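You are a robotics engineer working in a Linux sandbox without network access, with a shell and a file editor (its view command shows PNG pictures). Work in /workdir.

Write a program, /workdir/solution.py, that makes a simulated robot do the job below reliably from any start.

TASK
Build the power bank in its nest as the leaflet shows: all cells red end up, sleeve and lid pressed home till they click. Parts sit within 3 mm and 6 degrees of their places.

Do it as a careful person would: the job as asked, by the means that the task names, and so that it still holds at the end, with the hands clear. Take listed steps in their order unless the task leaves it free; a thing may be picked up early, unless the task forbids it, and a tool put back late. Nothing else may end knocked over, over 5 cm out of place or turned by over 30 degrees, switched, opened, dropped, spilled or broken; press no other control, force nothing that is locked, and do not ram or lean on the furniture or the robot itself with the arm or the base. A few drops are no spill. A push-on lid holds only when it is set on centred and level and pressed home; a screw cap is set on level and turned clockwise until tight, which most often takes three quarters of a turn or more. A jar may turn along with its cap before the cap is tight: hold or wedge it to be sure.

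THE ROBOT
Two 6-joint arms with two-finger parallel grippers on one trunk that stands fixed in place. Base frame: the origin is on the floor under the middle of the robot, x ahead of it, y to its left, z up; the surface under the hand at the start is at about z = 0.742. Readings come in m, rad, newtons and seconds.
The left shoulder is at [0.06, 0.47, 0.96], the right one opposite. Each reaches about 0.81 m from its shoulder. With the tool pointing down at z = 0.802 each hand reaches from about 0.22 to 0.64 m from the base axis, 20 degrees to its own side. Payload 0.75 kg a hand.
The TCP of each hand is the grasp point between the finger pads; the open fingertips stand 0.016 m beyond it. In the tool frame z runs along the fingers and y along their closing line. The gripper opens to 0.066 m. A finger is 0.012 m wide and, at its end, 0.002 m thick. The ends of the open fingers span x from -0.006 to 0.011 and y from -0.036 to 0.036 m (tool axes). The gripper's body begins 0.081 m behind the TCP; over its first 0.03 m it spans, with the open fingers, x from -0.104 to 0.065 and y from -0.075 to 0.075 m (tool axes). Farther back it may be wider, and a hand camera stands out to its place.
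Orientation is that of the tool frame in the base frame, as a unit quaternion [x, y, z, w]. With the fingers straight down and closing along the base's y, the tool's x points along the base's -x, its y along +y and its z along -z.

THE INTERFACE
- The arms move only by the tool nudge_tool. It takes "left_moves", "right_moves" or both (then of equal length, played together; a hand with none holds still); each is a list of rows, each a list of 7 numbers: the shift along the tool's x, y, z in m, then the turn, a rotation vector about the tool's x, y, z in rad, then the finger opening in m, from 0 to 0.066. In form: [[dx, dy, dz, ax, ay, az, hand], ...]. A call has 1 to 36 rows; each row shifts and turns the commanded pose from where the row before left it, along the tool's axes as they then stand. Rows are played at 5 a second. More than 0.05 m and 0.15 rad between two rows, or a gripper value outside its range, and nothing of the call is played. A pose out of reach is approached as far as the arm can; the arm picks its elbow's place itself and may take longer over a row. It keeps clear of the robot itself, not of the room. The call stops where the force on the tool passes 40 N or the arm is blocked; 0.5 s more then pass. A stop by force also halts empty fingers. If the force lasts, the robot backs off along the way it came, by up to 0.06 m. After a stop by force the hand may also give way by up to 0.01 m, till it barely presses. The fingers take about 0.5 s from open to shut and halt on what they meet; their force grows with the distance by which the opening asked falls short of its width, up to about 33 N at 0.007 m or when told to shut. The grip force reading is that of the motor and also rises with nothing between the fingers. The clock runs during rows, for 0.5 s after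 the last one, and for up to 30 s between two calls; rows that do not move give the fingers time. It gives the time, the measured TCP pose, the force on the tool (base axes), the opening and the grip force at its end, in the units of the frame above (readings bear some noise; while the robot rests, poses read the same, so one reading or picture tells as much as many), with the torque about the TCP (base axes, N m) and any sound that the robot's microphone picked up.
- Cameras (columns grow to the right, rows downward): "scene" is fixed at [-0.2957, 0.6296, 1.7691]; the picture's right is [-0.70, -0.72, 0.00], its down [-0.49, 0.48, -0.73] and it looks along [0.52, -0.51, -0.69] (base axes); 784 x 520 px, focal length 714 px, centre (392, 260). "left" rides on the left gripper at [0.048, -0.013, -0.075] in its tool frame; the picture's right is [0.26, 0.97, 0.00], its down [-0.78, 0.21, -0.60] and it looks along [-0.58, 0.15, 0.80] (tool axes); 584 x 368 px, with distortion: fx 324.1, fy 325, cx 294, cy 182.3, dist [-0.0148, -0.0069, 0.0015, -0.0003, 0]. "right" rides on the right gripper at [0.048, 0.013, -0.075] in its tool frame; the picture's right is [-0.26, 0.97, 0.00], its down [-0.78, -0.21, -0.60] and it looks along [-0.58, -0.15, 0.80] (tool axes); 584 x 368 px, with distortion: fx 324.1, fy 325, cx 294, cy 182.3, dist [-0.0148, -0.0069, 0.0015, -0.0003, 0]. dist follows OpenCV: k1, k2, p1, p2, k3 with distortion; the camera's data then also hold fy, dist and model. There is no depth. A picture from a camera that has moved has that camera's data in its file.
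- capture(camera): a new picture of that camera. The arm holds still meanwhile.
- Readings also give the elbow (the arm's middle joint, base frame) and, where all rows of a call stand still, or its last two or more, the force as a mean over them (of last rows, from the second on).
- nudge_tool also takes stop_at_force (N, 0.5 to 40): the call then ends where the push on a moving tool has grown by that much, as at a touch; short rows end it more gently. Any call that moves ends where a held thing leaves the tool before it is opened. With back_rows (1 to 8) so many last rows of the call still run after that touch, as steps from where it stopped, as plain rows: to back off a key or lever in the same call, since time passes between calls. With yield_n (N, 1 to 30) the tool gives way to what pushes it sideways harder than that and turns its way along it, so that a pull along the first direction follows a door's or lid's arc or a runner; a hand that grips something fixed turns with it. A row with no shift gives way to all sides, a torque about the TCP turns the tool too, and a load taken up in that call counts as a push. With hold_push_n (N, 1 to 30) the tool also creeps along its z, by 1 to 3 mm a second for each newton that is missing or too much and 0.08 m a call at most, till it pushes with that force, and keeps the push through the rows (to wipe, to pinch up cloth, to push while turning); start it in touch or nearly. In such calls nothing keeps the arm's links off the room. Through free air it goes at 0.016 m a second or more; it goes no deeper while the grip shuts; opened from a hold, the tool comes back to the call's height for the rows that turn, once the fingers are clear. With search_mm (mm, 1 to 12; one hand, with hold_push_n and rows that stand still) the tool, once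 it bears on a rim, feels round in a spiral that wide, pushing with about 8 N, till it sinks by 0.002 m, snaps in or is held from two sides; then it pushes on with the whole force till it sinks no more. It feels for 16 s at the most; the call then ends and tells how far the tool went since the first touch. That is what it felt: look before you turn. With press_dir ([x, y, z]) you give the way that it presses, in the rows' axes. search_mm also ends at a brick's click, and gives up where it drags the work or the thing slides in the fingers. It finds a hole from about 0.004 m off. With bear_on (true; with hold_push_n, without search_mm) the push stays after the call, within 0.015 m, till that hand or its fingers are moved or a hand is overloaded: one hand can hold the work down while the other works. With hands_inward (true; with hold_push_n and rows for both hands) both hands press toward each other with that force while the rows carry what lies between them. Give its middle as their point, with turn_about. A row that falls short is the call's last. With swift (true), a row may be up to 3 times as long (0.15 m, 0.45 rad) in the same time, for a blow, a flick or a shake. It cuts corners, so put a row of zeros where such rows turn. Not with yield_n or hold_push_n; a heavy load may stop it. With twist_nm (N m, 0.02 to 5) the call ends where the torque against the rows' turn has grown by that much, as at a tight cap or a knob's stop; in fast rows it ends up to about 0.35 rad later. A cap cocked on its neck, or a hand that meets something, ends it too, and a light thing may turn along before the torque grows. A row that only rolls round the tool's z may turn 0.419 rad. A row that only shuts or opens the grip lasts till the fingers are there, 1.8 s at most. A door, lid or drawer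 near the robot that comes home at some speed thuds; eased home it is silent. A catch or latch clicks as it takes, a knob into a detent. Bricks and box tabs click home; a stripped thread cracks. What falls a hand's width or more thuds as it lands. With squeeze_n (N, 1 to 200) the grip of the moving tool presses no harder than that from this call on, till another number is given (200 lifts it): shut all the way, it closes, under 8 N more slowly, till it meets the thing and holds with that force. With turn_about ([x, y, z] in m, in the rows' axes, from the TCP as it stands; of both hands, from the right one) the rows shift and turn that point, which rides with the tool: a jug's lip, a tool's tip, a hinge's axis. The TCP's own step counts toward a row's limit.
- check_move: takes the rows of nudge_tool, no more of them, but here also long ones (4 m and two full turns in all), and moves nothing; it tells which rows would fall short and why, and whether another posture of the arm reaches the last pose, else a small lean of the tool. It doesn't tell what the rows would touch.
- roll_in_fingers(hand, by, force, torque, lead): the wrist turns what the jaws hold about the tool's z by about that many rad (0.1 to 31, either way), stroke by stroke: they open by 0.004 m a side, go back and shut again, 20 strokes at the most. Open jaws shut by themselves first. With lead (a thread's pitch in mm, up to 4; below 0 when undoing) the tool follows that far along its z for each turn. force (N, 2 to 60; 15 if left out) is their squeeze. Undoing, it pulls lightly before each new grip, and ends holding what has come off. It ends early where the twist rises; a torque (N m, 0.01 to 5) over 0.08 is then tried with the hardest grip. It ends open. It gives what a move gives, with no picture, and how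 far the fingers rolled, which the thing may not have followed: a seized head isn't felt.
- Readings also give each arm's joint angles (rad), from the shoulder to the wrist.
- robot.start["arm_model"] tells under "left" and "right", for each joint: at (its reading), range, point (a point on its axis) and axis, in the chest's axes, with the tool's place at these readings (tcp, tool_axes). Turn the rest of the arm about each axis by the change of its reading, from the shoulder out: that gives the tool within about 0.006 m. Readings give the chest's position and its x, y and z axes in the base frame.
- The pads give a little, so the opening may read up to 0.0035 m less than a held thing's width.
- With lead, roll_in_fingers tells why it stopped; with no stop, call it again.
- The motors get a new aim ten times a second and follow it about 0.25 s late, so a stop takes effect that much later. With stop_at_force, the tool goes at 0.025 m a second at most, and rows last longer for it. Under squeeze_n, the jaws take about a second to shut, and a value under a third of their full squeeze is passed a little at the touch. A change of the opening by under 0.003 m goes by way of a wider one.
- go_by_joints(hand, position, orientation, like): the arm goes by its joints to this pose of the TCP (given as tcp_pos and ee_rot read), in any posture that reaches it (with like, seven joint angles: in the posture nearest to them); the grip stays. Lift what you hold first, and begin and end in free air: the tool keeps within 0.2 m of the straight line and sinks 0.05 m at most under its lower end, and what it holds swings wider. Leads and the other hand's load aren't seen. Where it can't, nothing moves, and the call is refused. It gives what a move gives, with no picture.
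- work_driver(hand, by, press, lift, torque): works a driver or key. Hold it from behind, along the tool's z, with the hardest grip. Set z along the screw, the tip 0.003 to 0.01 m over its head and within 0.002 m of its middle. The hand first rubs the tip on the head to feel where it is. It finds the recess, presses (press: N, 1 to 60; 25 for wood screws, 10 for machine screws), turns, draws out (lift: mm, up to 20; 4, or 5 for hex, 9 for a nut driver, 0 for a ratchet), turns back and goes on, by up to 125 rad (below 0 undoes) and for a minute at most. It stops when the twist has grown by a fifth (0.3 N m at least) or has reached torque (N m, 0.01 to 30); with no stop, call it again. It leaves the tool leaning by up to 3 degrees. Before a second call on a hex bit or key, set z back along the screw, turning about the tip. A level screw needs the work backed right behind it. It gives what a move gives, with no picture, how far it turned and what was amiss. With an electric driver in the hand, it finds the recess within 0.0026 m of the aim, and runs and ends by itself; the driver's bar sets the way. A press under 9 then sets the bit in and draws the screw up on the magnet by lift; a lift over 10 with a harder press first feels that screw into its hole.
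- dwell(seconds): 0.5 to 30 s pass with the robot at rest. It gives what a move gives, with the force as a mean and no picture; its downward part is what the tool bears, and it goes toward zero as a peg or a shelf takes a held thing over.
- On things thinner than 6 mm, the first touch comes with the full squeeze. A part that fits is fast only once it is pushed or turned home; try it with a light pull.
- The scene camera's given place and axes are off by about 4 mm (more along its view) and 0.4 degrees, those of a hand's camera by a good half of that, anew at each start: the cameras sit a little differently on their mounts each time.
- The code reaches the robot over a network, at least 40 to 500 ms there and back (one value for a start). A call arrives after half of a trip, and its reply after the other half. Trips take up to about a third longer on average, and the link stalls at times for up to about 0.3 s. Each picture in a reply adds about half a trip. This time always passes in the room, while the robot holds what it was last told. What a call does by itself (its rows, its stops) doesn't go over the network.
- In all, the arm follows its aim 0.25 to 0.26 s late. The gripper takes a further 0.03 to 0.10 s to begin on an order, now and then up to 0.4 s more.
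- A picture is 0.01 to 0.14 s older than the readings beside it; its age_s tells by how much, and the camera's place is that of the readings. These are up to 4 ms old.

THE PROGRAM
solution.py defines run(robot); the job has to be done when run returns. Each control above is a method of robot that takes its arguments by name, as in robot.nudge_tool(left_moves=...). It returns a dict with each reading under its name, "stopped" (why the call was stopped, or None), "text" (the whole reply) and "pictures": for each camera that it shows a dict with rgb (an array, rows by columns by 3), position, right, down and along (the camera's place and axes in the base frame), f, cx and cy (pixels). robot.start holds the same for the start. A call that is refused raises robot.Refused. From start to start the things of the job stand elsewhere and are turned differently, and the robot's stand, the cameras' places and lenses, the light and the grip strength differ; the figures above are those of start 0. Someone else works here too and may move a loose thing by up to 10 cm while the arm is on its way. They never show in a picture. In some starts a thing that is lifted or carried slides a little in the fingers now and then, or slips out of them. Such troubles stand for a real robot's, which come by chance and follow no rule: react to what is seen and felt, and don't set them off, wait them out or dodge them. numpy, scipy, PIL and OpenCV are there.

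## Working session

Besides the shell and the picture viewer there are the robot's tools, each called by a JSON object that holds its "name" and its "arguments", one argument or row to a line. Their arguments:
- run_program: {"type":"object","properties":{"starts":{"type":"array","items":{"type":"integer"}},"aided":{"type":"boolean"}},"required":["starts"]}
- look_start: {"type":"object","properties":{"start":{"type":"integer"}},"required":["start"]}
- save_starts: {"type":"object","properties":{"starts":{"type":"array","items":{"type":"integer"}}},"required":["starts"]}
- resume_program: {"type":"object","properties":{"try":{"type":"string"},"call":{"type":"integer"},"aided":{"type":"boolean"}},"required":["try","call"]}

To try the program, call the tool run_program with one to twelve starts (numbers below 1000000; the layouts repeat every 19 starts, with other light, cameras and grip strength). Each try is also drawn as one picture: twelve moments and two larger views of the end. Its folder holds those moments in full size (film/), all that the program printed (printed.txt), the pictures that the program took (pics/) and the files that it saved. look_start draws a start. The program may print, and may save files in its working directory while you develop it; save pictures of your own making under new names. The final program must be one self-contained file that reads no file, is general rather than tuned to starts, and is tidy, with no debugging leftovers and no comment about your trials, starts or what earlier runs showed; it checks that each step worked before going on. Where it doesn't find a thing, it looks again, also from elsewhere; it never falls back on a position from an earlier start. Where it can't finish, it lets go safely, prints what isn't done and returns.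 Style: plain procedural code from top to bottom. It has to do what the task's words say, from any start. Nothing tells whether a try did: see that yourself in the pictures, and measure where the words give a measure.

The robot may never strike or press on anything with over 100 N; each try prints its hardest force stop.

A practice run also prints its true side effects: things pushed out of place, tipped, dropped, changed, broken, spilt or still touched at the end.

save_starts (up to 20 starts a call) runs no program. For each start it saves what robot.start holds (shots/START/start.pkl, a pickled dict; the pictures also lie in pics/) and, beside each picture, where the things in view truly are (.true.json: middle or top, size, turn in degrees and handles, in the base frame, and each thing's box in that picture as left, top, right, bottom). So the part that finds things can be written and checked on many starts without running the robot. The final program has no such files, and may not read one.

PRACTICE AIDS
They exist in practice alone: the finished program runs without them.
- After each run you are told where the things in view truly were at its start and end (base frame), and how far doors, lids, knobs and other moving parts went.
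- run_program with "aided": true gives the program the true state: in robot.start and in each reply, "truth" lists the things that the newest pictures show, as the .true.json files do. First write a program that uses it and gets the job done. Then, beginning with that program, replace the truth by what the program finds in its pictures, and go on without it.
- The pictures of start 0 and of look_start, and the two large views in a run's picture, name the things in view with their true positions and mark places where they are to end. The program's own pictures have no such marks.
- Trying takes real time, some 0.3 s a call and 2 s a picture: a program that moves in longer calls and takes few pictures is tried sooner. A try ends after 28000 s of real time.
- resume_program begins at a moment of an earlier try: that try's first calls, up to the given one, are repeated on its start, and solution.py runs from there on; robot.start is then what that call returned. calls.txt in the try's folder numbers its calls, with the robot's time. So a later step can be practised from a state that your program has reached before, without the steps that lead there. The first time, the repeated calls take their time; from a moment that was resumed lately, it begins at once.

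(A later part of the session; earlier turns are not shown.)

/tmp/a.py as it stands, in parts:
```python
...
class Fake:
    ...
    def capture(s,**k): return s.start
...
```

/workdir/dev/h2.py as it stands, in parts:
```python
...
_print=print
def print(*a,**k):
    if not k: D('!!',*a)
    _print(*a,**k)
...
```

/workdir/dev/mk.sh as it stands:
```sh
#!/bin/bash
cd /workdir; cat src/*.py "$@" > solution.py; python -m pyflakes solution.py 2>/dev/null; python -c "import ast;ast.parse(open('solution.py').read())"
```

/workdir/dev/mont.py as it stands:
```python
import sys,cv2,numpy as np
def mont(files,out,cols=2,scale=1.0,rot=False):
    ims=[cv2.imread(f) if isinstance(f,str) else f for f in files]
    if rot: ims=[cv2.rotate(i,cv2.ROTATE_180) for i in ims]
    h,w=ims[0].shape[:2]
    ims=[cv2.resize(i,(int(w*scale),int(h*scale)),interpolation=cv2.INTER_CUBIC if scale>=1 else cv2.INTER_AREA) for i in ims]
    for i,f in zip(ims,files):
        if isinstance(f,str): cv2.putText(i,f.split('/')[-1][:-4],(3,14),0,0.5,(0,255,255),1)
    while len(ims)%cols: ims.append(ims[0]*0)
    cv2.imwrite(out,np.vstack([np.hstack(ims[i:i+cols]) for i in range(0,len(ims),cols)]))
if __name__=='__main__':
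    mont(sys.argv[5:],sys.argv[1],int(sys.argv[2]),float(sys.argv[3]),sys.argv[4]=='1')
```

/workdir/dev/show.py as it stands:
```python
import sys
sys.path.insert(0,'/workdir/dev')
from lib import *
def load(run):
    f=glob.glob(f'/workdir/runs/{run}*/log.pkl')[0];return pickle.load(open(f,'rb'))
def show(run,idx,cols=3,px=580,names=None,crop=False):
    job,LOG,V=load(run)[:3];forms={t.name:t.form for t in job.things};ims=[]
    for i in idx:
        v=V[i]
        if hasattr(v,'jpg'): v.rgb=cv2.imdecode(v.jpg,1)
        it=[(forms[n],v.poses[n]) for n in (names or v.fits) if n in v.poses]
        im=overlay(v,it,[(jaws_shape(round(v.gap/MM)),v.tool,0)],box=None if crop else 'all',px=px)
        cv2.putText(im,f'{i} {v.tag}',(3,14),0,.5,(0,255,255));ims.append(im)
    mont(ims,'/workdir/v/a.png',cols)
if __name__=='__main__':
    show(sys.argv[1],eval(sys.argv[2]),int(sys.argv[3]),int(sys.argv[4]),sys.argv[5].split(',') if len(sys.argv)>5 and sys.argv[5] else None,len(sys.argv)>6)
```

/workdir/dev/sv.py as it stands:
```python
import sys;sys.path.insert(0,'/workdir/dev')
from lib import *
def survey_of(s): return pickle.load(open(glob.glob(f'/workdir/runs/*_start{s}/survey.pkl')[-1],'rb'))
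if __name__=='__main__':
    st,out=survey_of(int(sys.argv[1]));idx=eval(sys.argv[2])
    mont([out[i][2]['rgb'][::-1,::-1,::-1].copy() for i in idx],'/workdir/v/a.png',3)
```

{"name": "resume_program", "arguments": {
  "try": "023_start2",
  "call": 108
}}

```text
start 2: the program ran to its end; ended at 151 s after 5 calls; force stops 0; side effects: none; picture: runs/027_start2/film.png
truly, at the start (base frame, m): bottom cap middle [0.326, -0.039, 0.749], turned 22.0 degrees; green contact board middle [0.465, -0.22, 0.756], turned -90.0 degrees; cell cage middle [0.445, 0.407, 0.782], turned 91.0 degrees; cell middle [0.379, 0.336, 0.774], turned 134.0 degrees; cell middle [0.561, 0.253, 0.772], turned 169.0 degrees; cell middle [0.465, 0.215, 0.779], turned -10.0 degrees; cell middle [0.516, 0.182, 0.774], turned 95.0 degrees; cell middle [0.353, 0.045, 0.774], turned 109.0 degrees; cell middle [0.362, -0.142, 0.774], turned -126.0 degrees; blue contact board middle [0.465, -0.32, 0.759], turned -90.0 degrees; red control board middle [0.465, -0.42, 0.76], turned -90.0 degrees; power button middle [0.353, -0.194, 0.748], turned 164.0 degrees; sleeve middle [0.334, -0.413, 0.781], turned -106.0 degrees; port lid middle [0.352, -0.306, 0.749], turned 157.0 degrees; cell stand middle [0.465, 0.195, 0.753], turned -90.0 degrees; board rest middle [0.465, -0.32, 0.748], turned -90.0 degrees
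truly, at the end (base frame, m): bottom cap middle [0.45, -0.05, 0.755], turned 90.0 degrees; green contact board middle [0.445, -0.045, 0.763], turned -82.0 degrees; cell cage middle [0.445, 0.407, 0.782], turned 91.0 degrees; cell middle [0.379, 0.336, 0.774], turned 134.0 degrees; cell middle [0.561, 0.253, 0.772], turned 169.0 degrees; cell middle [0.465, 0.215, 0.779], turned -10.0 degrees; cell middle [0.516, 0.182, 0.774], turned 95.0 degrees; cell middle [0.353, 0.045, 0.774], turned 109.0 degrees; cell middle [0.362, -0.142, 0.774], turned -126.0 degrees; blue contact board middle [0.465, -0.32, 0.759], turned -90.0 degrees; red control board middle [0.465, -0.42, 0.76], turned -90.0 degrees; power button middle [0.353, -0.194, 0.748], turned 164.0 degrees; sleeve middle [0.334, -0.413, 0.781], turned -106.0 degrees; port lid middle [0.352, -0.306, 0.749], turned 157.0 degrees; leaflet middle [0.629, -0.062, 0.873], turned -90.0 degrees; cell stand middle [0.465, 0.195, 0.753], turned -90.0 degrees
t: 149.0
left_tcp_pos: [0.2748, 0.4472, 1.0091]
left_ee_rot: [0.05, 0.996, -0.002, 0.067]
left_wrist_force: [0.3, 0.4, -0.1]
left_mean force: [0.45, 0.21, 0.11]
left_moment: [-0.01, -0.01, 0.03]
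left_opening: 0.0661
left_finger_force: 0.1
left_joint angles: [0.108, -0.557, 0.0, 2.258, -0.002, 1.307, 0.005]
left_elbow: [-0.0469, 0.4822, 1.246]
right_tcp_pos: [0.4511, -0.0528, 0.7784]
right_ee_rot: [0.698, 0.711, 0.07, -0.052]
right_wrist_force: [4.5, 4.3, 1.2]
right_mean force: [2.34, 2.42, 0.67]
right_moment: [-0.1, 0.15, -0.02]
right_opening: 0.0614
right_finger_force: 0.1
right_joint angles: [0.78, 0.897, 0.0, 1.107, 0.126, 1.002, 2.272]
right_elbow: [0.2529, -0.2789, 1.1009]
right joints allow a turn about the tool's z of: [0.698, -5.236]
chest position: [0.0001, 0.0002, 0.9599]
chest axes: [[1.0, 0.0, 0.0], [0.0, 1.0, 0.0], [0.0, 0.0, 1.0]]
```

```bash
cd /workdir; python - <<'EOF'
import sys,glob,cv2;sys.path.insert(0,'dev')
from mont import mont
fs=sorted(glob.glob('runs/027_start2/pics/*right*.png'));print(fs)
mont([cv2.imread(f)[::-1,::-1].copy() for f in fs[-3:]],'v/a.png',3)
EOF
```

```text
['runs/027_start2/pics/130_right.png', 'runs/027_start2/pics/132_right.png', 'runs/027_start2/pics/134_right.png']
```

View /workdir/v/a.png

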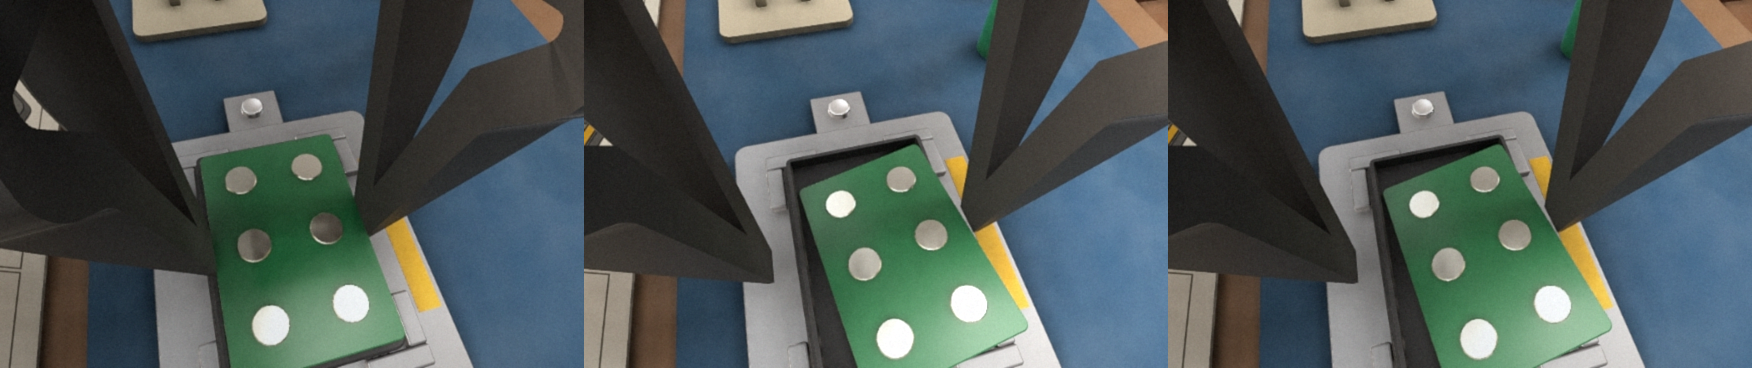

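```bash
cd /workdir; cat > dev/x3.py <<'EOF'
def run(robot):
    r=robot.nudge_tool(right_moves=[[0,0,0,0,0,0,0]]*2,squeeze_n=3);_print(r['right_opening'],r['right_finger_force'],r['t'])
    robot.capture(camera='right')
    r=robot.nudge_tool(right_moves=[[0,0,0,0,0,0,.0486]]);_print(r['right_opening'],r['right_finger_force'],r['t'])
    robot.capture(camera='right')
    r=robot.nudge_tool(right_moves=[[0,0,0,0,0,0,.0616]])
    robot.capture(camera='right')
EOF
dev/mk.sh dev/h2.py dev/x3.py; cat > dev/last3.py <<'EOF'
import sys,glob,cv2;sys.path.insert(0,'/workdir/dev')
from mont import mont
fs=sorted(glob.glob(sorted(glob.glob('/workdir/runs/*'))[-1]+'/pics/*t.png'))
mont([cv2.resize(cv2.imread(f)[::-1,::-1],None,fx=.75,fy=.75) for f in fs[-int(sys.argv[1]):]],'/workdir/v/a.png',3)
EOF
```

```text
(no output)
```

{"name": "resume_program", "arguments": {
  "try": "023_start2",
  "call": 108
}}

```text
start 2: the program ran to its end; ended at 152 s after 6 calls; force stops 0; side effects: none; picture: runs/028_start2/film.png
truly, at the start (base frame, m): bottom cap middle [0.326, -0.039, 0.749], turned 22.0 degrees; green contact board middle [0.465, -0.22, 0.756], turned -90.0 degrees; cell cage middle [0.445, 0.407, 0.782], turned 91.0 degrees; cell middle [0.379, 0.336, 0.774], turned 134.0 degrees; cell middle [0.561, 0.253, 0.772], turned 169.0 degrees; cell middle [0.465, 0.215, 0.779], turned -10.0 degrees; cell middle [0.516, 0.182, 0.774], turned 95.0 degrees; cell middle [0.353, 0.045, 0.774], turned 109.0 degrees; cell middle [0.362, -0.142, 0.774], turned -126.0 degrees; blue contact board middle [0.465, -0.32, 0.759], turned -90.0 degrees; red control board middle [0.465, -0.42, 0.76], turned -90.0 degrees; power button middle [0.353,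 -0.194, 0.748], turned 164.0 degrees; sleeve middle [0.334, -0.413, 0.781], turned -106.0 degrees; port lid middle [0.352, -0.306, 0.749], turned 157.0 degrees; cell stand middle [0.465, 0.195, 0.753], turned -90.0 degrees; board rest middle [0.465, -0.32, 0.748], turned -90.0 degrees
truly, at the end (base frame, m): bottom cap middle [0.45, -0.05, 0.755], turned 90.0 degrees; green contact board middle [0.451, -0.05, 0.757], turned -91.0 degrees; cell cage middle [0.445, 0.407, 0.782], turned 91.0 degrees; cell middle [0.379, 0.336, 0.774], turned 134.0 degrees; cell middle [0.561, 0.253, 0.772], turned 169.0 degrees; cell middle [0.465, 0.215, 0.779], turned -10.0 degrees; cell middle [0.516, 0.182, 0.774], turned 95.0 degrees; cell middle [0.353, 0.045, 0.774], turned 109.0 degrees; cell middle [0.362, -0.142, 0.774], turned -126.0 degrees; blue contact board middle [0.465, -0.32, 0.759], turned -90.0 degrees; red control board middle [0.465, -0.42, 0.76], turned -90.0 degrees; power button middle [0.353, -0.194, 0.748], turned 164.0 degrees; sleeve middle [0.334, -0.413, 0.781], turned -106.0 degrees; port lid middle [0.352, -0.306, 0.749], turned 157.0 degrees; leaflet middle [0.629, -0.062, 0.873], turned -90.0 degrees; cell stand middle [0.465, 0.195, 0.753], turned -90.0 degrees
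0.0454 3.3 147.9
0.0482 0.4 149.9
```

```bash
cd /workdir; python dev/last3.py 3
```

```text
(no output)
```

View /workdir/v/a.png

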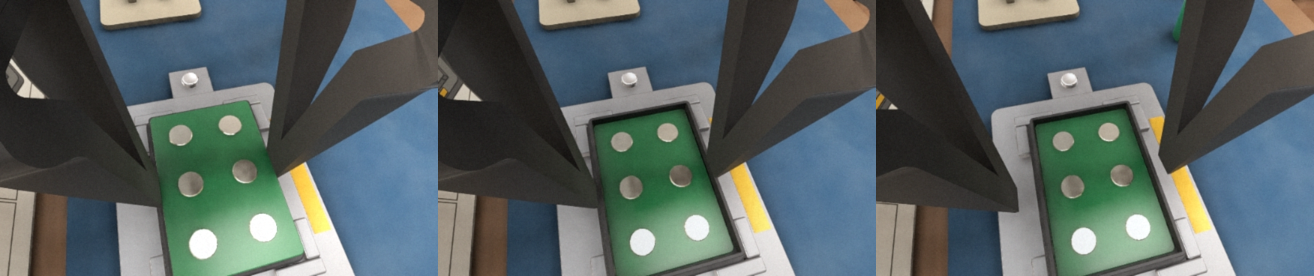

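```bash
cd /workdir; python dev/show.py 023_start0 "[0,2,3,4,12,20]" 3 520; cat dev/dt4.py
```

```text
import sys;sys.path.insert(0,'/workdir/dev')
from sv import *
from truths import truth
SURV=[20,21,22,23,24,26,27,29,32,33,34,36]
import lib
for s in eval(sys.argv[1]):
    tr=truth(s);st,out=survey_data=pickle.load(open(glob.glob(f'/workdir/runs/*_start{s}/survey.pkl')[-1],'rb'));t0=time.time()
    job=begin(Record(start=st,capture=lambda camera:st));order=iter((1,2,3,4,5,0,8,9,10,11,12,7))
    def travel(job,arm,T):
        h,r,p=out[next(order)];take_reading(job,r);job.robot=Record(capture=lambda camera:{'pictures':{h:p}})
    lib.travel=travel
    lib.survey(job)
    L=[];E=[];D=[]
    for th in job.things:
        if th.pose is None: L.append('NO-'+th.name);continue
        m=middle_of(th);c=[(size(m-t[1]),t) for t in tr if t[0]==th.kind]
        if not c: continue
        d,t=min(c,key=lambda x:x[0]);dy=0 if th.folds==ROUND else wrap((t[2]*DEG-yaw_of(th.pose))*th.folds)/th.folds/DEG
        D.append((th,m-t[1],dy,t))
    med=np.median([d for _,d,_,_ in D],axis=0)
    for th,d,dy,t in D:
        d=d-med
        if size(d)>.007 or abs(dy)>3 or th.kind=='leaflet' or not is_sure(th) or (t[3]>20)!=(tilt_of(th.pose)>.5): L.append(f'{th.name}{np.round(d*1e3).astype(int)} y{dy:.0f}'+(f' n{len(th.sightings)}' if th.kind!='leaflet' else ''))
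    print(s,'%.0fs'%(time.time()-t0),med*1e3,*L,sep=' | ')
    cv2.imwrite(f'/workdir/v/m{s}.png',cv2.resize(np.dstack([job.mat*255,np.minimum(job.unseen,1)*0,np.minimum(job.unseen,1)*255]).astype('u1')[::-1,::-1],None,fx=3,fy=3,interpolation=0))
```

View /workdir/v/a.png

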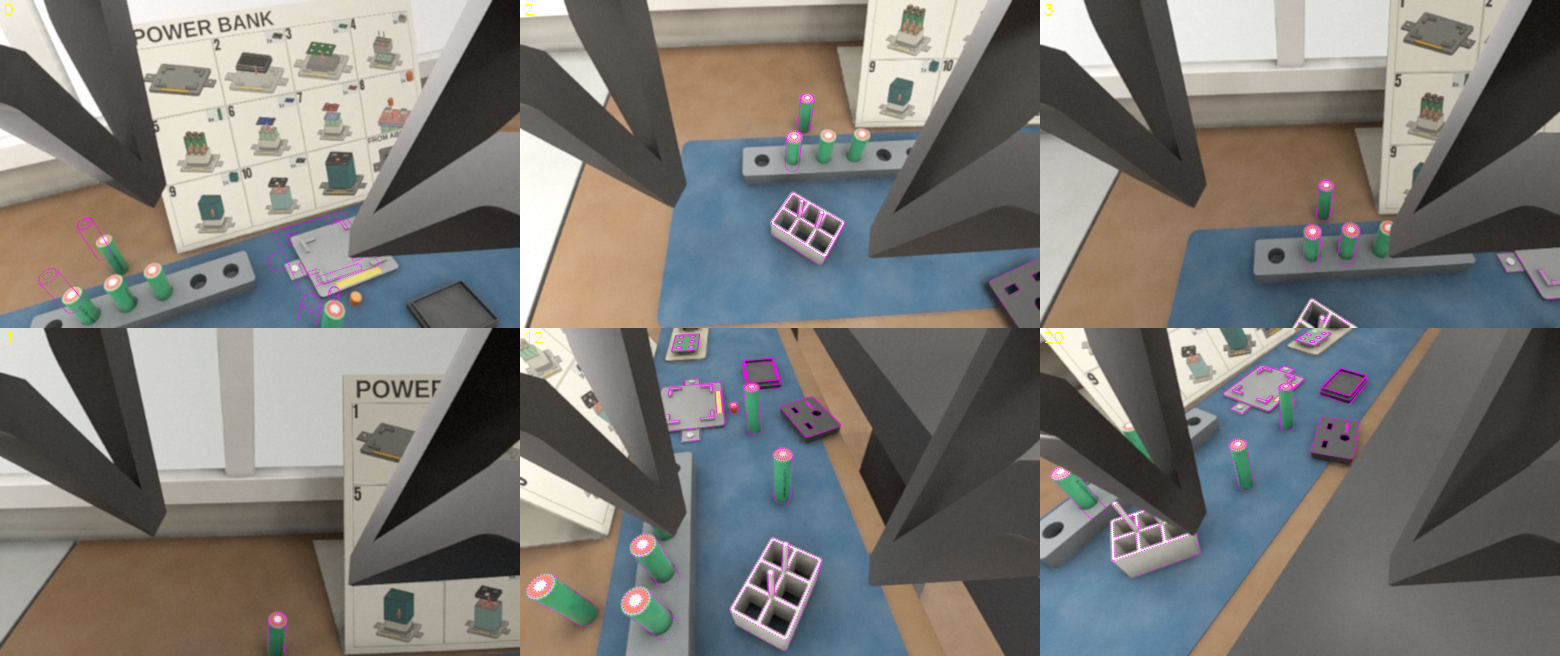

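```bash
cd /workdir && wc -l src/*.py dev/h2.py && cat dev/mk.sh && cat src/a_geom.py src/b_shape.py src/c_parts.py
```

```text
   86 src/a_geom.py
  140 src/b_shape.py
  172 src/c_parts.py
   68 src/d_kin.py
  193 src/e_vision.py
  127 src/f_belief.py
  111 src/g_motion.py
   50 src/h_look.py
  108 src/i_room.py
  118 src/j_plan.py
  225 src/l_find.py
  152 src/m_search.py
  171 src/n_handle.py
  213 src/o_main.py
   91 dev/h2.py
 2025 total
#!/bin/bash
cd /workdir; cat src/*.py "$@" > solution.py; python -m pyflakes solution.py 2>/dev/null; python -c "import ast;ast.parse(open('solution.py').read())"
import contextlib
import itertools
from functools import lru_cache
from types import SimpleNamespace as Record

import cv2
import numpy as np
from scipy.linalg import block_diag
from scipy.spatial import ConvexHull
from scipy.spatial.transform import Rotation

# ----------------------------------------------------------------------------
# Geometry. Poses are 4 x 4 matrices in the base frame, lengths are in metres.
# ----------------------------------------------------------------------------

MM = 0.001
DEG = np.pi / 180
UP = np.array([0.0, 0.0, 1.0])


def unit(v):
    v = np.asarray(v, float)
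    return v / np.maximum(np.linalg.norm(v, axis=-1, keepdims=True), 1e-12)


def turn(rotvec):
    return cv2.Rodrigues(np.asarray(rotvec, float))[0]


def rotvec_of(R):
    return Rotation.from_matrix(R).as_rotvec()


def pose(position=(0, 0, 0), R=np.eye(3)):
    T = np.eye(4)
    T[:3, :3], T[:3, 3] = R, position
    return T


def level(position, yaw=0.0):
    return pose(position, turn(UP * yaw))


def inv(T):
    return pose(-T[:3, :3].T @ T[:3, 3], T[:3, :3].T)


def apply(T, points):
    return np.asarray(points) @ T[:3, :3].T + T[:3, 3]


def moved(T, step):
    """T shifted by step[:3] and turned about its own origin by step[3:], in base axes."""
    step = np.r_[step, 0, 0, 0][:6]
    return pose(T[:3, 3] + step[:3], turn(step[3:]) @ T[:3, :3])


def raised(T, height):
    """Takes one pose or a stack of them."""
    T = np.array(T)
    T[..., 2, 3] += height
    return T


def step_between(A, B):
    return np.r_[B[:3, 3] - A[:3, 3], rotvec_of(B[:3, :3] @ A[:3, :3].T)]


def yaw_of(T):
    return np.arctan2(T[1, 0], T[0, 0])


def tilt_of(T):
    return np.arccos(np.clip(T[2, 2], -1, 1))


def wrap(angle):
    return (angle + np.pi) % (2 * np.pi) - np.pi


def size(v):
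    return float(np.linalg.norm(v))


def some_of(rows, count):
    return rows[np.linspace(0, len(rows) - 1, min(len(rows), count)).astype(int)]
# ----------------------------------------------------------------------------
# Shapes. A shape is a list of pieces, given in millimetres: edges that show in
# a picture, and convex solids that hide what lies behind them. The origin is
# the middle of the underside, and x runs along the long side.
# ----------------------------------------------------------------------------

BRIGHTER, DARKER, EITHER = 1, -1, 0
CORNERS = ((1, 1), (-1, 1), (-1, -1), (1, -1))


def rim(x, y, length, width, radius, z, inside=EITHER, weight=1.0):
    """The level outline of a rounded rectangle; `inside` tells how it looks against the outside."""
    hx, hy = length / 2 - radius, width / 2 - radius
    points, normals = [], []
    for k, (sx, sy) in enumerate(CORNERS):
        corner = np.array([x + sx * hx, y + sy * hy])
        if radius > 1.4:
            n = int(radius * 0.6 + 1.5)
            for a in (k + (np.arange(n) + 0.5) / n) * np.pi / 2:
                normals.append(np.array([np.cos(a), np.sin(a)]))
                points.append(corner + radius * normals[-1])
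        side = np.array([x, y]) + np.array(CORNERS[(k + 1) % 4]) * (hx, hy) - corner
        normal = np.array([-np.sin(k * np.pi / 2), np.cos(k * np.pi / 2)])
        n = int(size(side) / 2.3 + 0.3)
        for s in (np.arange(n) + 0.8) / (n + 0.6):
            normals.append(normal)
            points.append(corner + radius * normal + s * side)
    P, N = np.array(points), np.array(normals)
    one = np.ones(len(P))
    return [("edges", np.c_[P * MM, z * MM * one, -N[:, 1], N[:, 0], 0 * one, -N, 0 * one,
                            inside * one, weight * one])]


def ring(x, y, diameter, z, inside=EITHER, weight=1.0):
    return rim(x, y, diameter, diameter, diameter / 2, z, inside, weight)


def hull(corners):
    """The convex solid spanned by some corners: its planes, and the corners themselves."""
    corners = np.array(corners) * MM
    planes = np.unique(ConvexHull(corners).equations.round(6), axis=0)
    return [("solid", (planes * (1, 1, 1, -1), corners))]


def solid(x, y, length, width, radius, z0, z1):
    """An upright prism over a rounded rectangle."""
    n = 0 if radius <= 0 else 4 if 2 * radius >= width else 1
    corners = [(x + sx * (length / 2 - radius) + radius * np.cos(a),
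                y + sy * (width / 2 - radius) + radius * np.sin(a), z)
               for k, (sx, sy) in enumerate(CORNERS) for z in (z0, z1)
               for a in (k + np.linspace(0, 1, n + 1)) * np.pi / 2]
    return hull(np.unique(np.round(corners, 6), axis=0))


def line(start, end, inward, inside=EITHER, weight=1.0):
    start, end = np.array(start, float), np.array(end, float)
    n = int(size(end - start) / 2.3 + 1)
    rows = np.tile(np.r_[start, unit(end - start), unit(inward), inside, weight], (n, 1))
    rows[:, :3] = (start + np.outer((np.arange(n) + 0.8) / (n + 0.6), end - start)) * MM
    return [("edges", rows)]


def walls(length, width, thickness, z0, z1, radius=0.0):
    """Four walls, by their outer size."""
    pieces = []
    for s in (1, -1):
        pieces += solid(s * (length - thickness) / 2, 0, thickness, width - radius, 0, z0, z1)
        pieces += solid(0, s * (width - thickness) / 2, length - radius, thickness, 0, z0, z1)
    return pieces


def flanks(x, y, length, width, radius, z0, z1, inside=EITHER, weight=1.0):
    """The two upright outlines of a prism, which depend on where it is seen from."""
    return [("flanks", np.r_[np.array([x, y, length, width, radius, z0, z1]) * MM, inside, weight])]


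def cloud_on(form):
    """Points that cover the faces of a shape's solids."""
    pitch, points = max(4 * MM, form["radius"] / 30), [form["corners"]]
    for corners in form["solids"]:
        for a, b, c in corners[ConvexHull(corners).simplices]:
            n = int(max(size(b - a), size(c - a), size(c - b)) / pitch) + 1
            i, j = np.triu_indices(n + 1)
            points.append(a + np.outer(i / n, b - a) + np.outer(1 - j / n, c - a))
    points = np.vstack(points)
    return points[np.unique(np.floor(points / pitch), axis=0, return_index=True)[1]]


def shape(pieces):
    """Gathers pieces into arrays. An edge row is: point, tangent, inward, inside, weight."""
    of = {kind: [data for k, data in pieces if k == kind] for kind in ("edges", "solid", "flanks")}
    solids = [corners for _, corners in of["solid"]]
    corners = np.vstack(solids)
    middle = (corners.min(axis=0) + corners.max(axis=0)) / 2
    return {"edges": np.vstack(of["edges"] or [np.zeros((0, 11))]), "flanks": of["flanks"],
            "planes": np.vstack([planes for planes, _ in of["solid"]]),
            "first": np.cumsum([0] + [len(planes) for planes, _ in of["solid"][:-1]]),
            "solids": solids, "corners": corners, "low": corners.min(axis=0), "high": corners.max(axis=0),
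            "middle": middle, "radius": np.linalg.norm(corners - middle, axis=1).max()}


def edges_seen_from(form, eye):
    """A shape's edge rows together with its flanks as they stand for an eye in the shape's frame."""
    rows = [form["edges"]]
    for x, y, length, width, radius, z0, z1, inside, weight in form["flanks"]:
        centres = (x, y) + np.array(CORNERS) * (length / 2 - radius, width / 2 - radius) - eye[:2]
        away = np.linalg.norm(centres, axis=1)
        ahead = np.arctan2(y - eye[1], x - eye[0])
        n = int((z1 - z0) / (2.3 * MM) + 0.3)
        if size((x, y) - eye[:2]) < 0.55 * np.hypot(length, width) or n == 0:
            continue
        for side in (1, -1):
            bearing = wrap(np.arctan2(centres[:, 1], centres[:, 0]) - ahead)
            bearing += side * np.arcsin(np.minimum(radius / away, 1))
            k = np.argmax(side * bearing)
            normal = side * np.array([-np.sin(ahead + bearing[k]), np.cos(ahead + bearing[k])])
            row = np.r_[eye[:2] + centres[k] + radius * normal, 0, UP, -normal, 0, inside, weight]
            rows.append(np.tile(row, (n, 1)))
            rows[-1][:, 2] = z0 + (z1 - z0) * (np.arange(n) + 0.8) / (n + 0.6)
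    return np.vstack(rows)


def hidden(form, T, eye, points, grow=-0.08 * MM):
    """Which points the shape at T hides from the eye."""
    planes, first = form["planes"], form["first"]
    normals = planes[:, :3] @ T[:3, :3].T
    room = planes[:, 3] + grow - normals @ (eye - T[:3, 3])
    speed = (points - eye) @ normals.T
    at = room / np.where(np.abs(speed) < 1e-12, 1e-12, speed)
    enters = np.maximum.reduceat(np.where(speed < 0, at, 0), first, axis=1)
    leaves = np.minimum.reduceat(np.where(speed >= 0, at, 1), first, axis=1)
    return (np.maximum(enters, 0) < np.minimum(leaves, 1)).any(axis=1)


def distance_to(form, T, points, most=30 * MM):
    """About how near the points come to the shape at T; negative if one lies inside."""
    local = apply(inv(T), points)
    near = local[((local > form["low"] - most) & (local < form["high"] + most)).all(axis=1)]
    outside = near @ form["planes"][:, :3].T - form["planes"][:, 3]
    return np.maximum.reduceat(outside, form["first"], axis=1).min(initial=most)
# ----------------------------------------------------------------------------
# The kit, the things around it and the gripper, as shapes.
# ----------------------------------------------------------------------------

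TABLE = 0.742
SIDES = (1, -1)
POCKETS = [(x, y) for x in (-22, 0, 22) for y in (-11, 11)]
SWITCH = (0, -11.5)
TIP = np.array([3.6, 0, 16.0]) * MM
TIP_HALF_WIDTH = 4.9 * MM
WIDE_OPEN = 66 * MM


def block(x, y, length, width, radius, z0, z1, inside=EITHER, weight=1.0):
    return solid(x, y, length, width, radius, z0, z1) + rim(x, y, length, width, radius, z1, inside, weight)


def cylinder(diameter, height, weight=1.0):
    radius = diameter / 2
    return (block(0, 0, diameter, diameter, radius, 0, height, EITHER, weight) + ring(0, 0, diameter, 0)
            + flanks(0, 0, diameter, diameter, radius, 0, height))


def nest_shape():
    """The nest's origin is the middle of its plate's top; the yellow stripe lies toward -y."""
    pieces = block(0, 0, 110, 92, 5, -6.5, -0.9, BRIGHTER) + rim(0, -40.35, 60.6, 8.3, 0, 0)
    for k in SIDES:
        pieces += solid(k * 66, 0, 22, 23.5, 0, -6.5, -3.7) + solid(k * 68, 0, 9, 9, 4.5, -3.7, -1)
        pieces += line((k * 77, -11, -3.7), (k * 77, 11, -3.7), (-k, 0, 0), BRIGHTER)
        for m in SIDES:
            pieces += line((k * 57, m * 11.75, -3.7), (k * 76, m * 11.75, -3.7), (0, -m, 0), BRIGHTER)
            pieces += block(k * 41.8, m * 23.65, 4.75, 18.8, 0, 0, 3.2, BRIGHTER, 0.5)
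            pieces += block(k * 30.7, m * 30.55, 14.7, 4.75, 0, 0, 3.2, BRIGHTER, 0.5)
    return shape(pieces)


def cap_shape():
    return shape(block(0, 0, 76, 54, 3.5, 0, 7) + rim(0, 0, 76, 54, 3.5, 0, EITHER, 0.5)
                 + rim(0, 0, 72.3, 50.2, 2.2, 13) + rim(0, 0, 69.4, 47.5, 0, 13, DARKER)
                 + rim(0, 0, 69.4, 47.5, 0, 7, BRIGHTER, 0.5) + walls(72.3, 50.2, 1.4, 7, 13, 1))


def green_shape():
    pieces = block(0, 0, 67.5, 45.6, 2.2, 0, 1.6)
    for x, y in POCKETS:
        pieces += ring(x, y, 9.5, 2.46, BRIGHTER)
    return shape(pieces)


def cage_shape():
    pieces = (rim(0, 0, 68, 46, 2.5, 36, BRIGHTER) + rim(0, 0, 68, 46, 2.5, 0, BRIGHTER, 0.3)
              + flanks(0, 0, 68, 46, 2.5, 0, 36, BRIGHTER) + walls(68, 46, 2.3, 0, 36, 2)
              + solid(0, 0, 66, 2.6, 0, 0, 36))
    for x, y in POCKETS:
        pieces += rim(x, y, 19.35, 19.35, 0, 36, DARKER)
    for k in SIDES:
        pieces += solid(k * 11, 0, 2.6, 44, 0, 0, 36) + block(k * 11, 0, 4, 4, 2, 36, 79.5, BRIGHTER)
        pieces += flanks(k * 11, 0, 4, 4, 2, 36, 79, EITHER, 0.7)
    return shape(pieces)


def cell_shape():
    return shape(cylinder(18.3, 63.6, 0.5) + block(0, 0, 15.65, 15.65, 7.825, 63.6, 64.5, EITHER, 2)
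                 + ring(0, 0, 8, 65))


def blue_shape():
    pieces = block(0, 0, 66, 44, 2.3, 0, 1.6)
    for k in SIDES:
        pieces += ring(k * 11, 0, 5.6, 1.6, DARKER, 2) + block(k * 27, 0, 4.9, 36, 0, 1.6, 6.7)
        pieces += rim(k * 27, 0, 4.9, 36, 0, 1.6, DARKER, 0.5)
    return shape(pieces)


def red_shape():
    pieces = (block(0, 0, 66, 44, 2.3, 0, 1.6) + block(-22, -11, 9.5, 9.5, 0, 1.6, 2.4)
              + block(22, -11, 9, 9, 0, 1.6, 5.7) + block(*SWITCH, 7.9, 7.9, 0, 1.6, 3.65, BRIGHTER)
              + block(*SWITCH, 4.8, 4.8, 2.4, 3.65, 7.35, DARKER))
    for k in SIDES:
        pieces += ring(k * 11, 0, 5.55, 1.6, DARKER, 2) + block(k * 19, 12, 14.7, 7.25, 0, 1.6, 10.1, BRIGHTER)
    return shape(pieces)


def button_shape():
    return shape(cylinder(12, 10) + block(0, 0, 9.9, 9.9, 4.95, 10, 11.5))


def sleeve_shape():
    return shape(rim(0, 0, 76, 53.9, 4.2, 79.4, BRIGHTER) + rim(0, 0, 72.75, 50.7, 2.7, 79.4, DARKER)
                 + rim(0, 0, 76, 53.9, 4.2, 0, EITHER, 0.7) + flanks(0, 0, 76, 53.9, 4.2, 0, 79.4)
                 + walls(76, 54, 1.6, 0, 79.4, 3))


def lid_shape():
    pieces = block(0, 0, 76, 54, 4.3, 4, 13) + solid(0, 0, 72, 50, 2, 0, 4) + ring(*SWITCH, 14.5, 13, DARKER)
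    for k in SIDES:
        pieces += rim(k * 19, 12, 15.25, 7.8, 0, 13, DARKER)
    for k in range(4):
        pieces += ring(14.2 + 4.57 * k, -12, 2.9, 13, BRIGHTER)
    return shape(pieces)


def stand_shape():
    pieces = block(0, 0, 250, 44, 5, 0, 23)
    for k in range(6):
        pieces += ring(40 * k - 100, 0, 20, 23, DARKER)
    return shape(pieces)


def leaflet_shape():
    """A tent card whose printed face looks toward -y."""
    return shape(hull([(k * 210, y, z) for k in SIDES for y, z in ((-96, 0), (96, 0), (0, 265))]))


def finger_solids(side, gap):
    """A finger's blade and its root, in the tool frame; `gap` is the opening in millimetres."""
    blade = [(-1.3, 0, 16), (8.5, 0, 16), (-1.3, 2.2, 16), (8.5, 2.2, 16), (-26, 6.4, -50), (22, 6.4, -50),
             (-22, 27, -50), (22, 27, -50), (-16, 21.5, -30), (17.8, 21.5, -30)]
    root = [(x, y, z) for x, z in ((-26, -50), (-22, -78), (22, -78), (31, -56), (31, -46), (20, -34))
            for y in (6.4, 28)]
    return [piece for part in (blade, root) for piece in hull([(x, side * (y + gap / 2), z) for x, y, z in part])]


@lru_cache(64)
def jaws_shape(gap):
    pieces = []
    for k in SIDES:
        y = k * gap / 2
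        pieces += finger_solids(k, gap)
        pieces += line((-1.3, y - k * 0.1, 16), (-14.05, y + k * 3.35, -20), (0.3, k, 0), DARKER)
        pieces += line((8.52, y + k * 2.2, 16), (14.85, y + k * 15.25, -15), (-1, 0, -0.3), DARKER)
        pieces += line((-0.3, y - k * 0.1, 16), (7.5, y - k * 0.1, 16), (0, k, -1), DARKER, 2)
    return shape(pieces)


def hand_shape():
    """The gripper without its fingers: rail, camera, front bracket and wrist."""
    return shape(solid(-3, 0, 68, 152, 0, -108, -75) + solid(48, 0, 38, 50, 0, -100, -67)
                 + solid(-82, 0, 74, 52, 0, -145, -94) + solid(-12, 0, 76, 76, 0, -215, -105))


HAND = hand_shape()


def kind(form, colour, width=0, tips=(), folds=1, fair=0.6, good=0.75, foot=(-0.5, 1), marks=()):
    """`width` is gripped with the fingertips at one of the heights `tips`. The thing looks the same
    after 1 / `folds` of a turn. A fit needs a support of `fair` where the thing is expected, and of
    `good` elsewhere. `foot` is its likely height over the mat with the doubt of that, and `marks`
    are points of a telling colour."""
    return Record(form=form, cloud=cloud_on(form), colour=colour, width=width * MM, tips=np.array(tips) * MM,
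                  folds=folds, fair=fair, good=good, foot=np.array(foot) * MM, marks=marks)


def dots(colour, xs, ys, z):
    return [(colour, np.array([(x, y, z) for x in xs for y in ys]) * MM)]


ROUND = 24
KINDS = {
    "nest": kind(nest_shape(), "grey", good=0.7, foot=(6.4, 0.5), marks=dots("yellow", (-20, 0, 20), (-40.4,), 0)),
    "stand": kind(stand_shape(), "grey", folds=2, good=0.87),
    "cage": kind(cage_shape(), "grey", 46, (18,), 2, good=0.82),
    "lid": kind(lid_shape(), "dark", 54, (5.5,), fair=0.5),
    "green": kind(green_shape(), "green", 45.6, (-1.5,), 2, foot=(12, 4)),
    "blue": kind(blue_shape(), "blue", 44, (-3, 0), 2, good=0.68, foot=(13, 4)),
    "red": kind(red_shape(), "red", 44, (-2.5, 0), foot=(12, 4)),
    "sleeve": kind(sleeve_shape(), "teal", 54, (55, 35), 2, good=0.65),
    "cap": kind(cap_shape(), "dark", 54, (2.5, 4.5), 2, fair=0.42, good=0.62),
    "cell": kind(cell_shape(), "green", 18.3, (52, 44, 34), ROUND, fair=0.5, good=0.66, foot=(1.5, 3),
                 marks=dots("red", (-4.2, 4.2), (-4.2, 4.2), 64.5)),
    "button": kind(button_shape(), "orange", 12, (4,), ROUND, fair=0.5, good=0.66),
}
```

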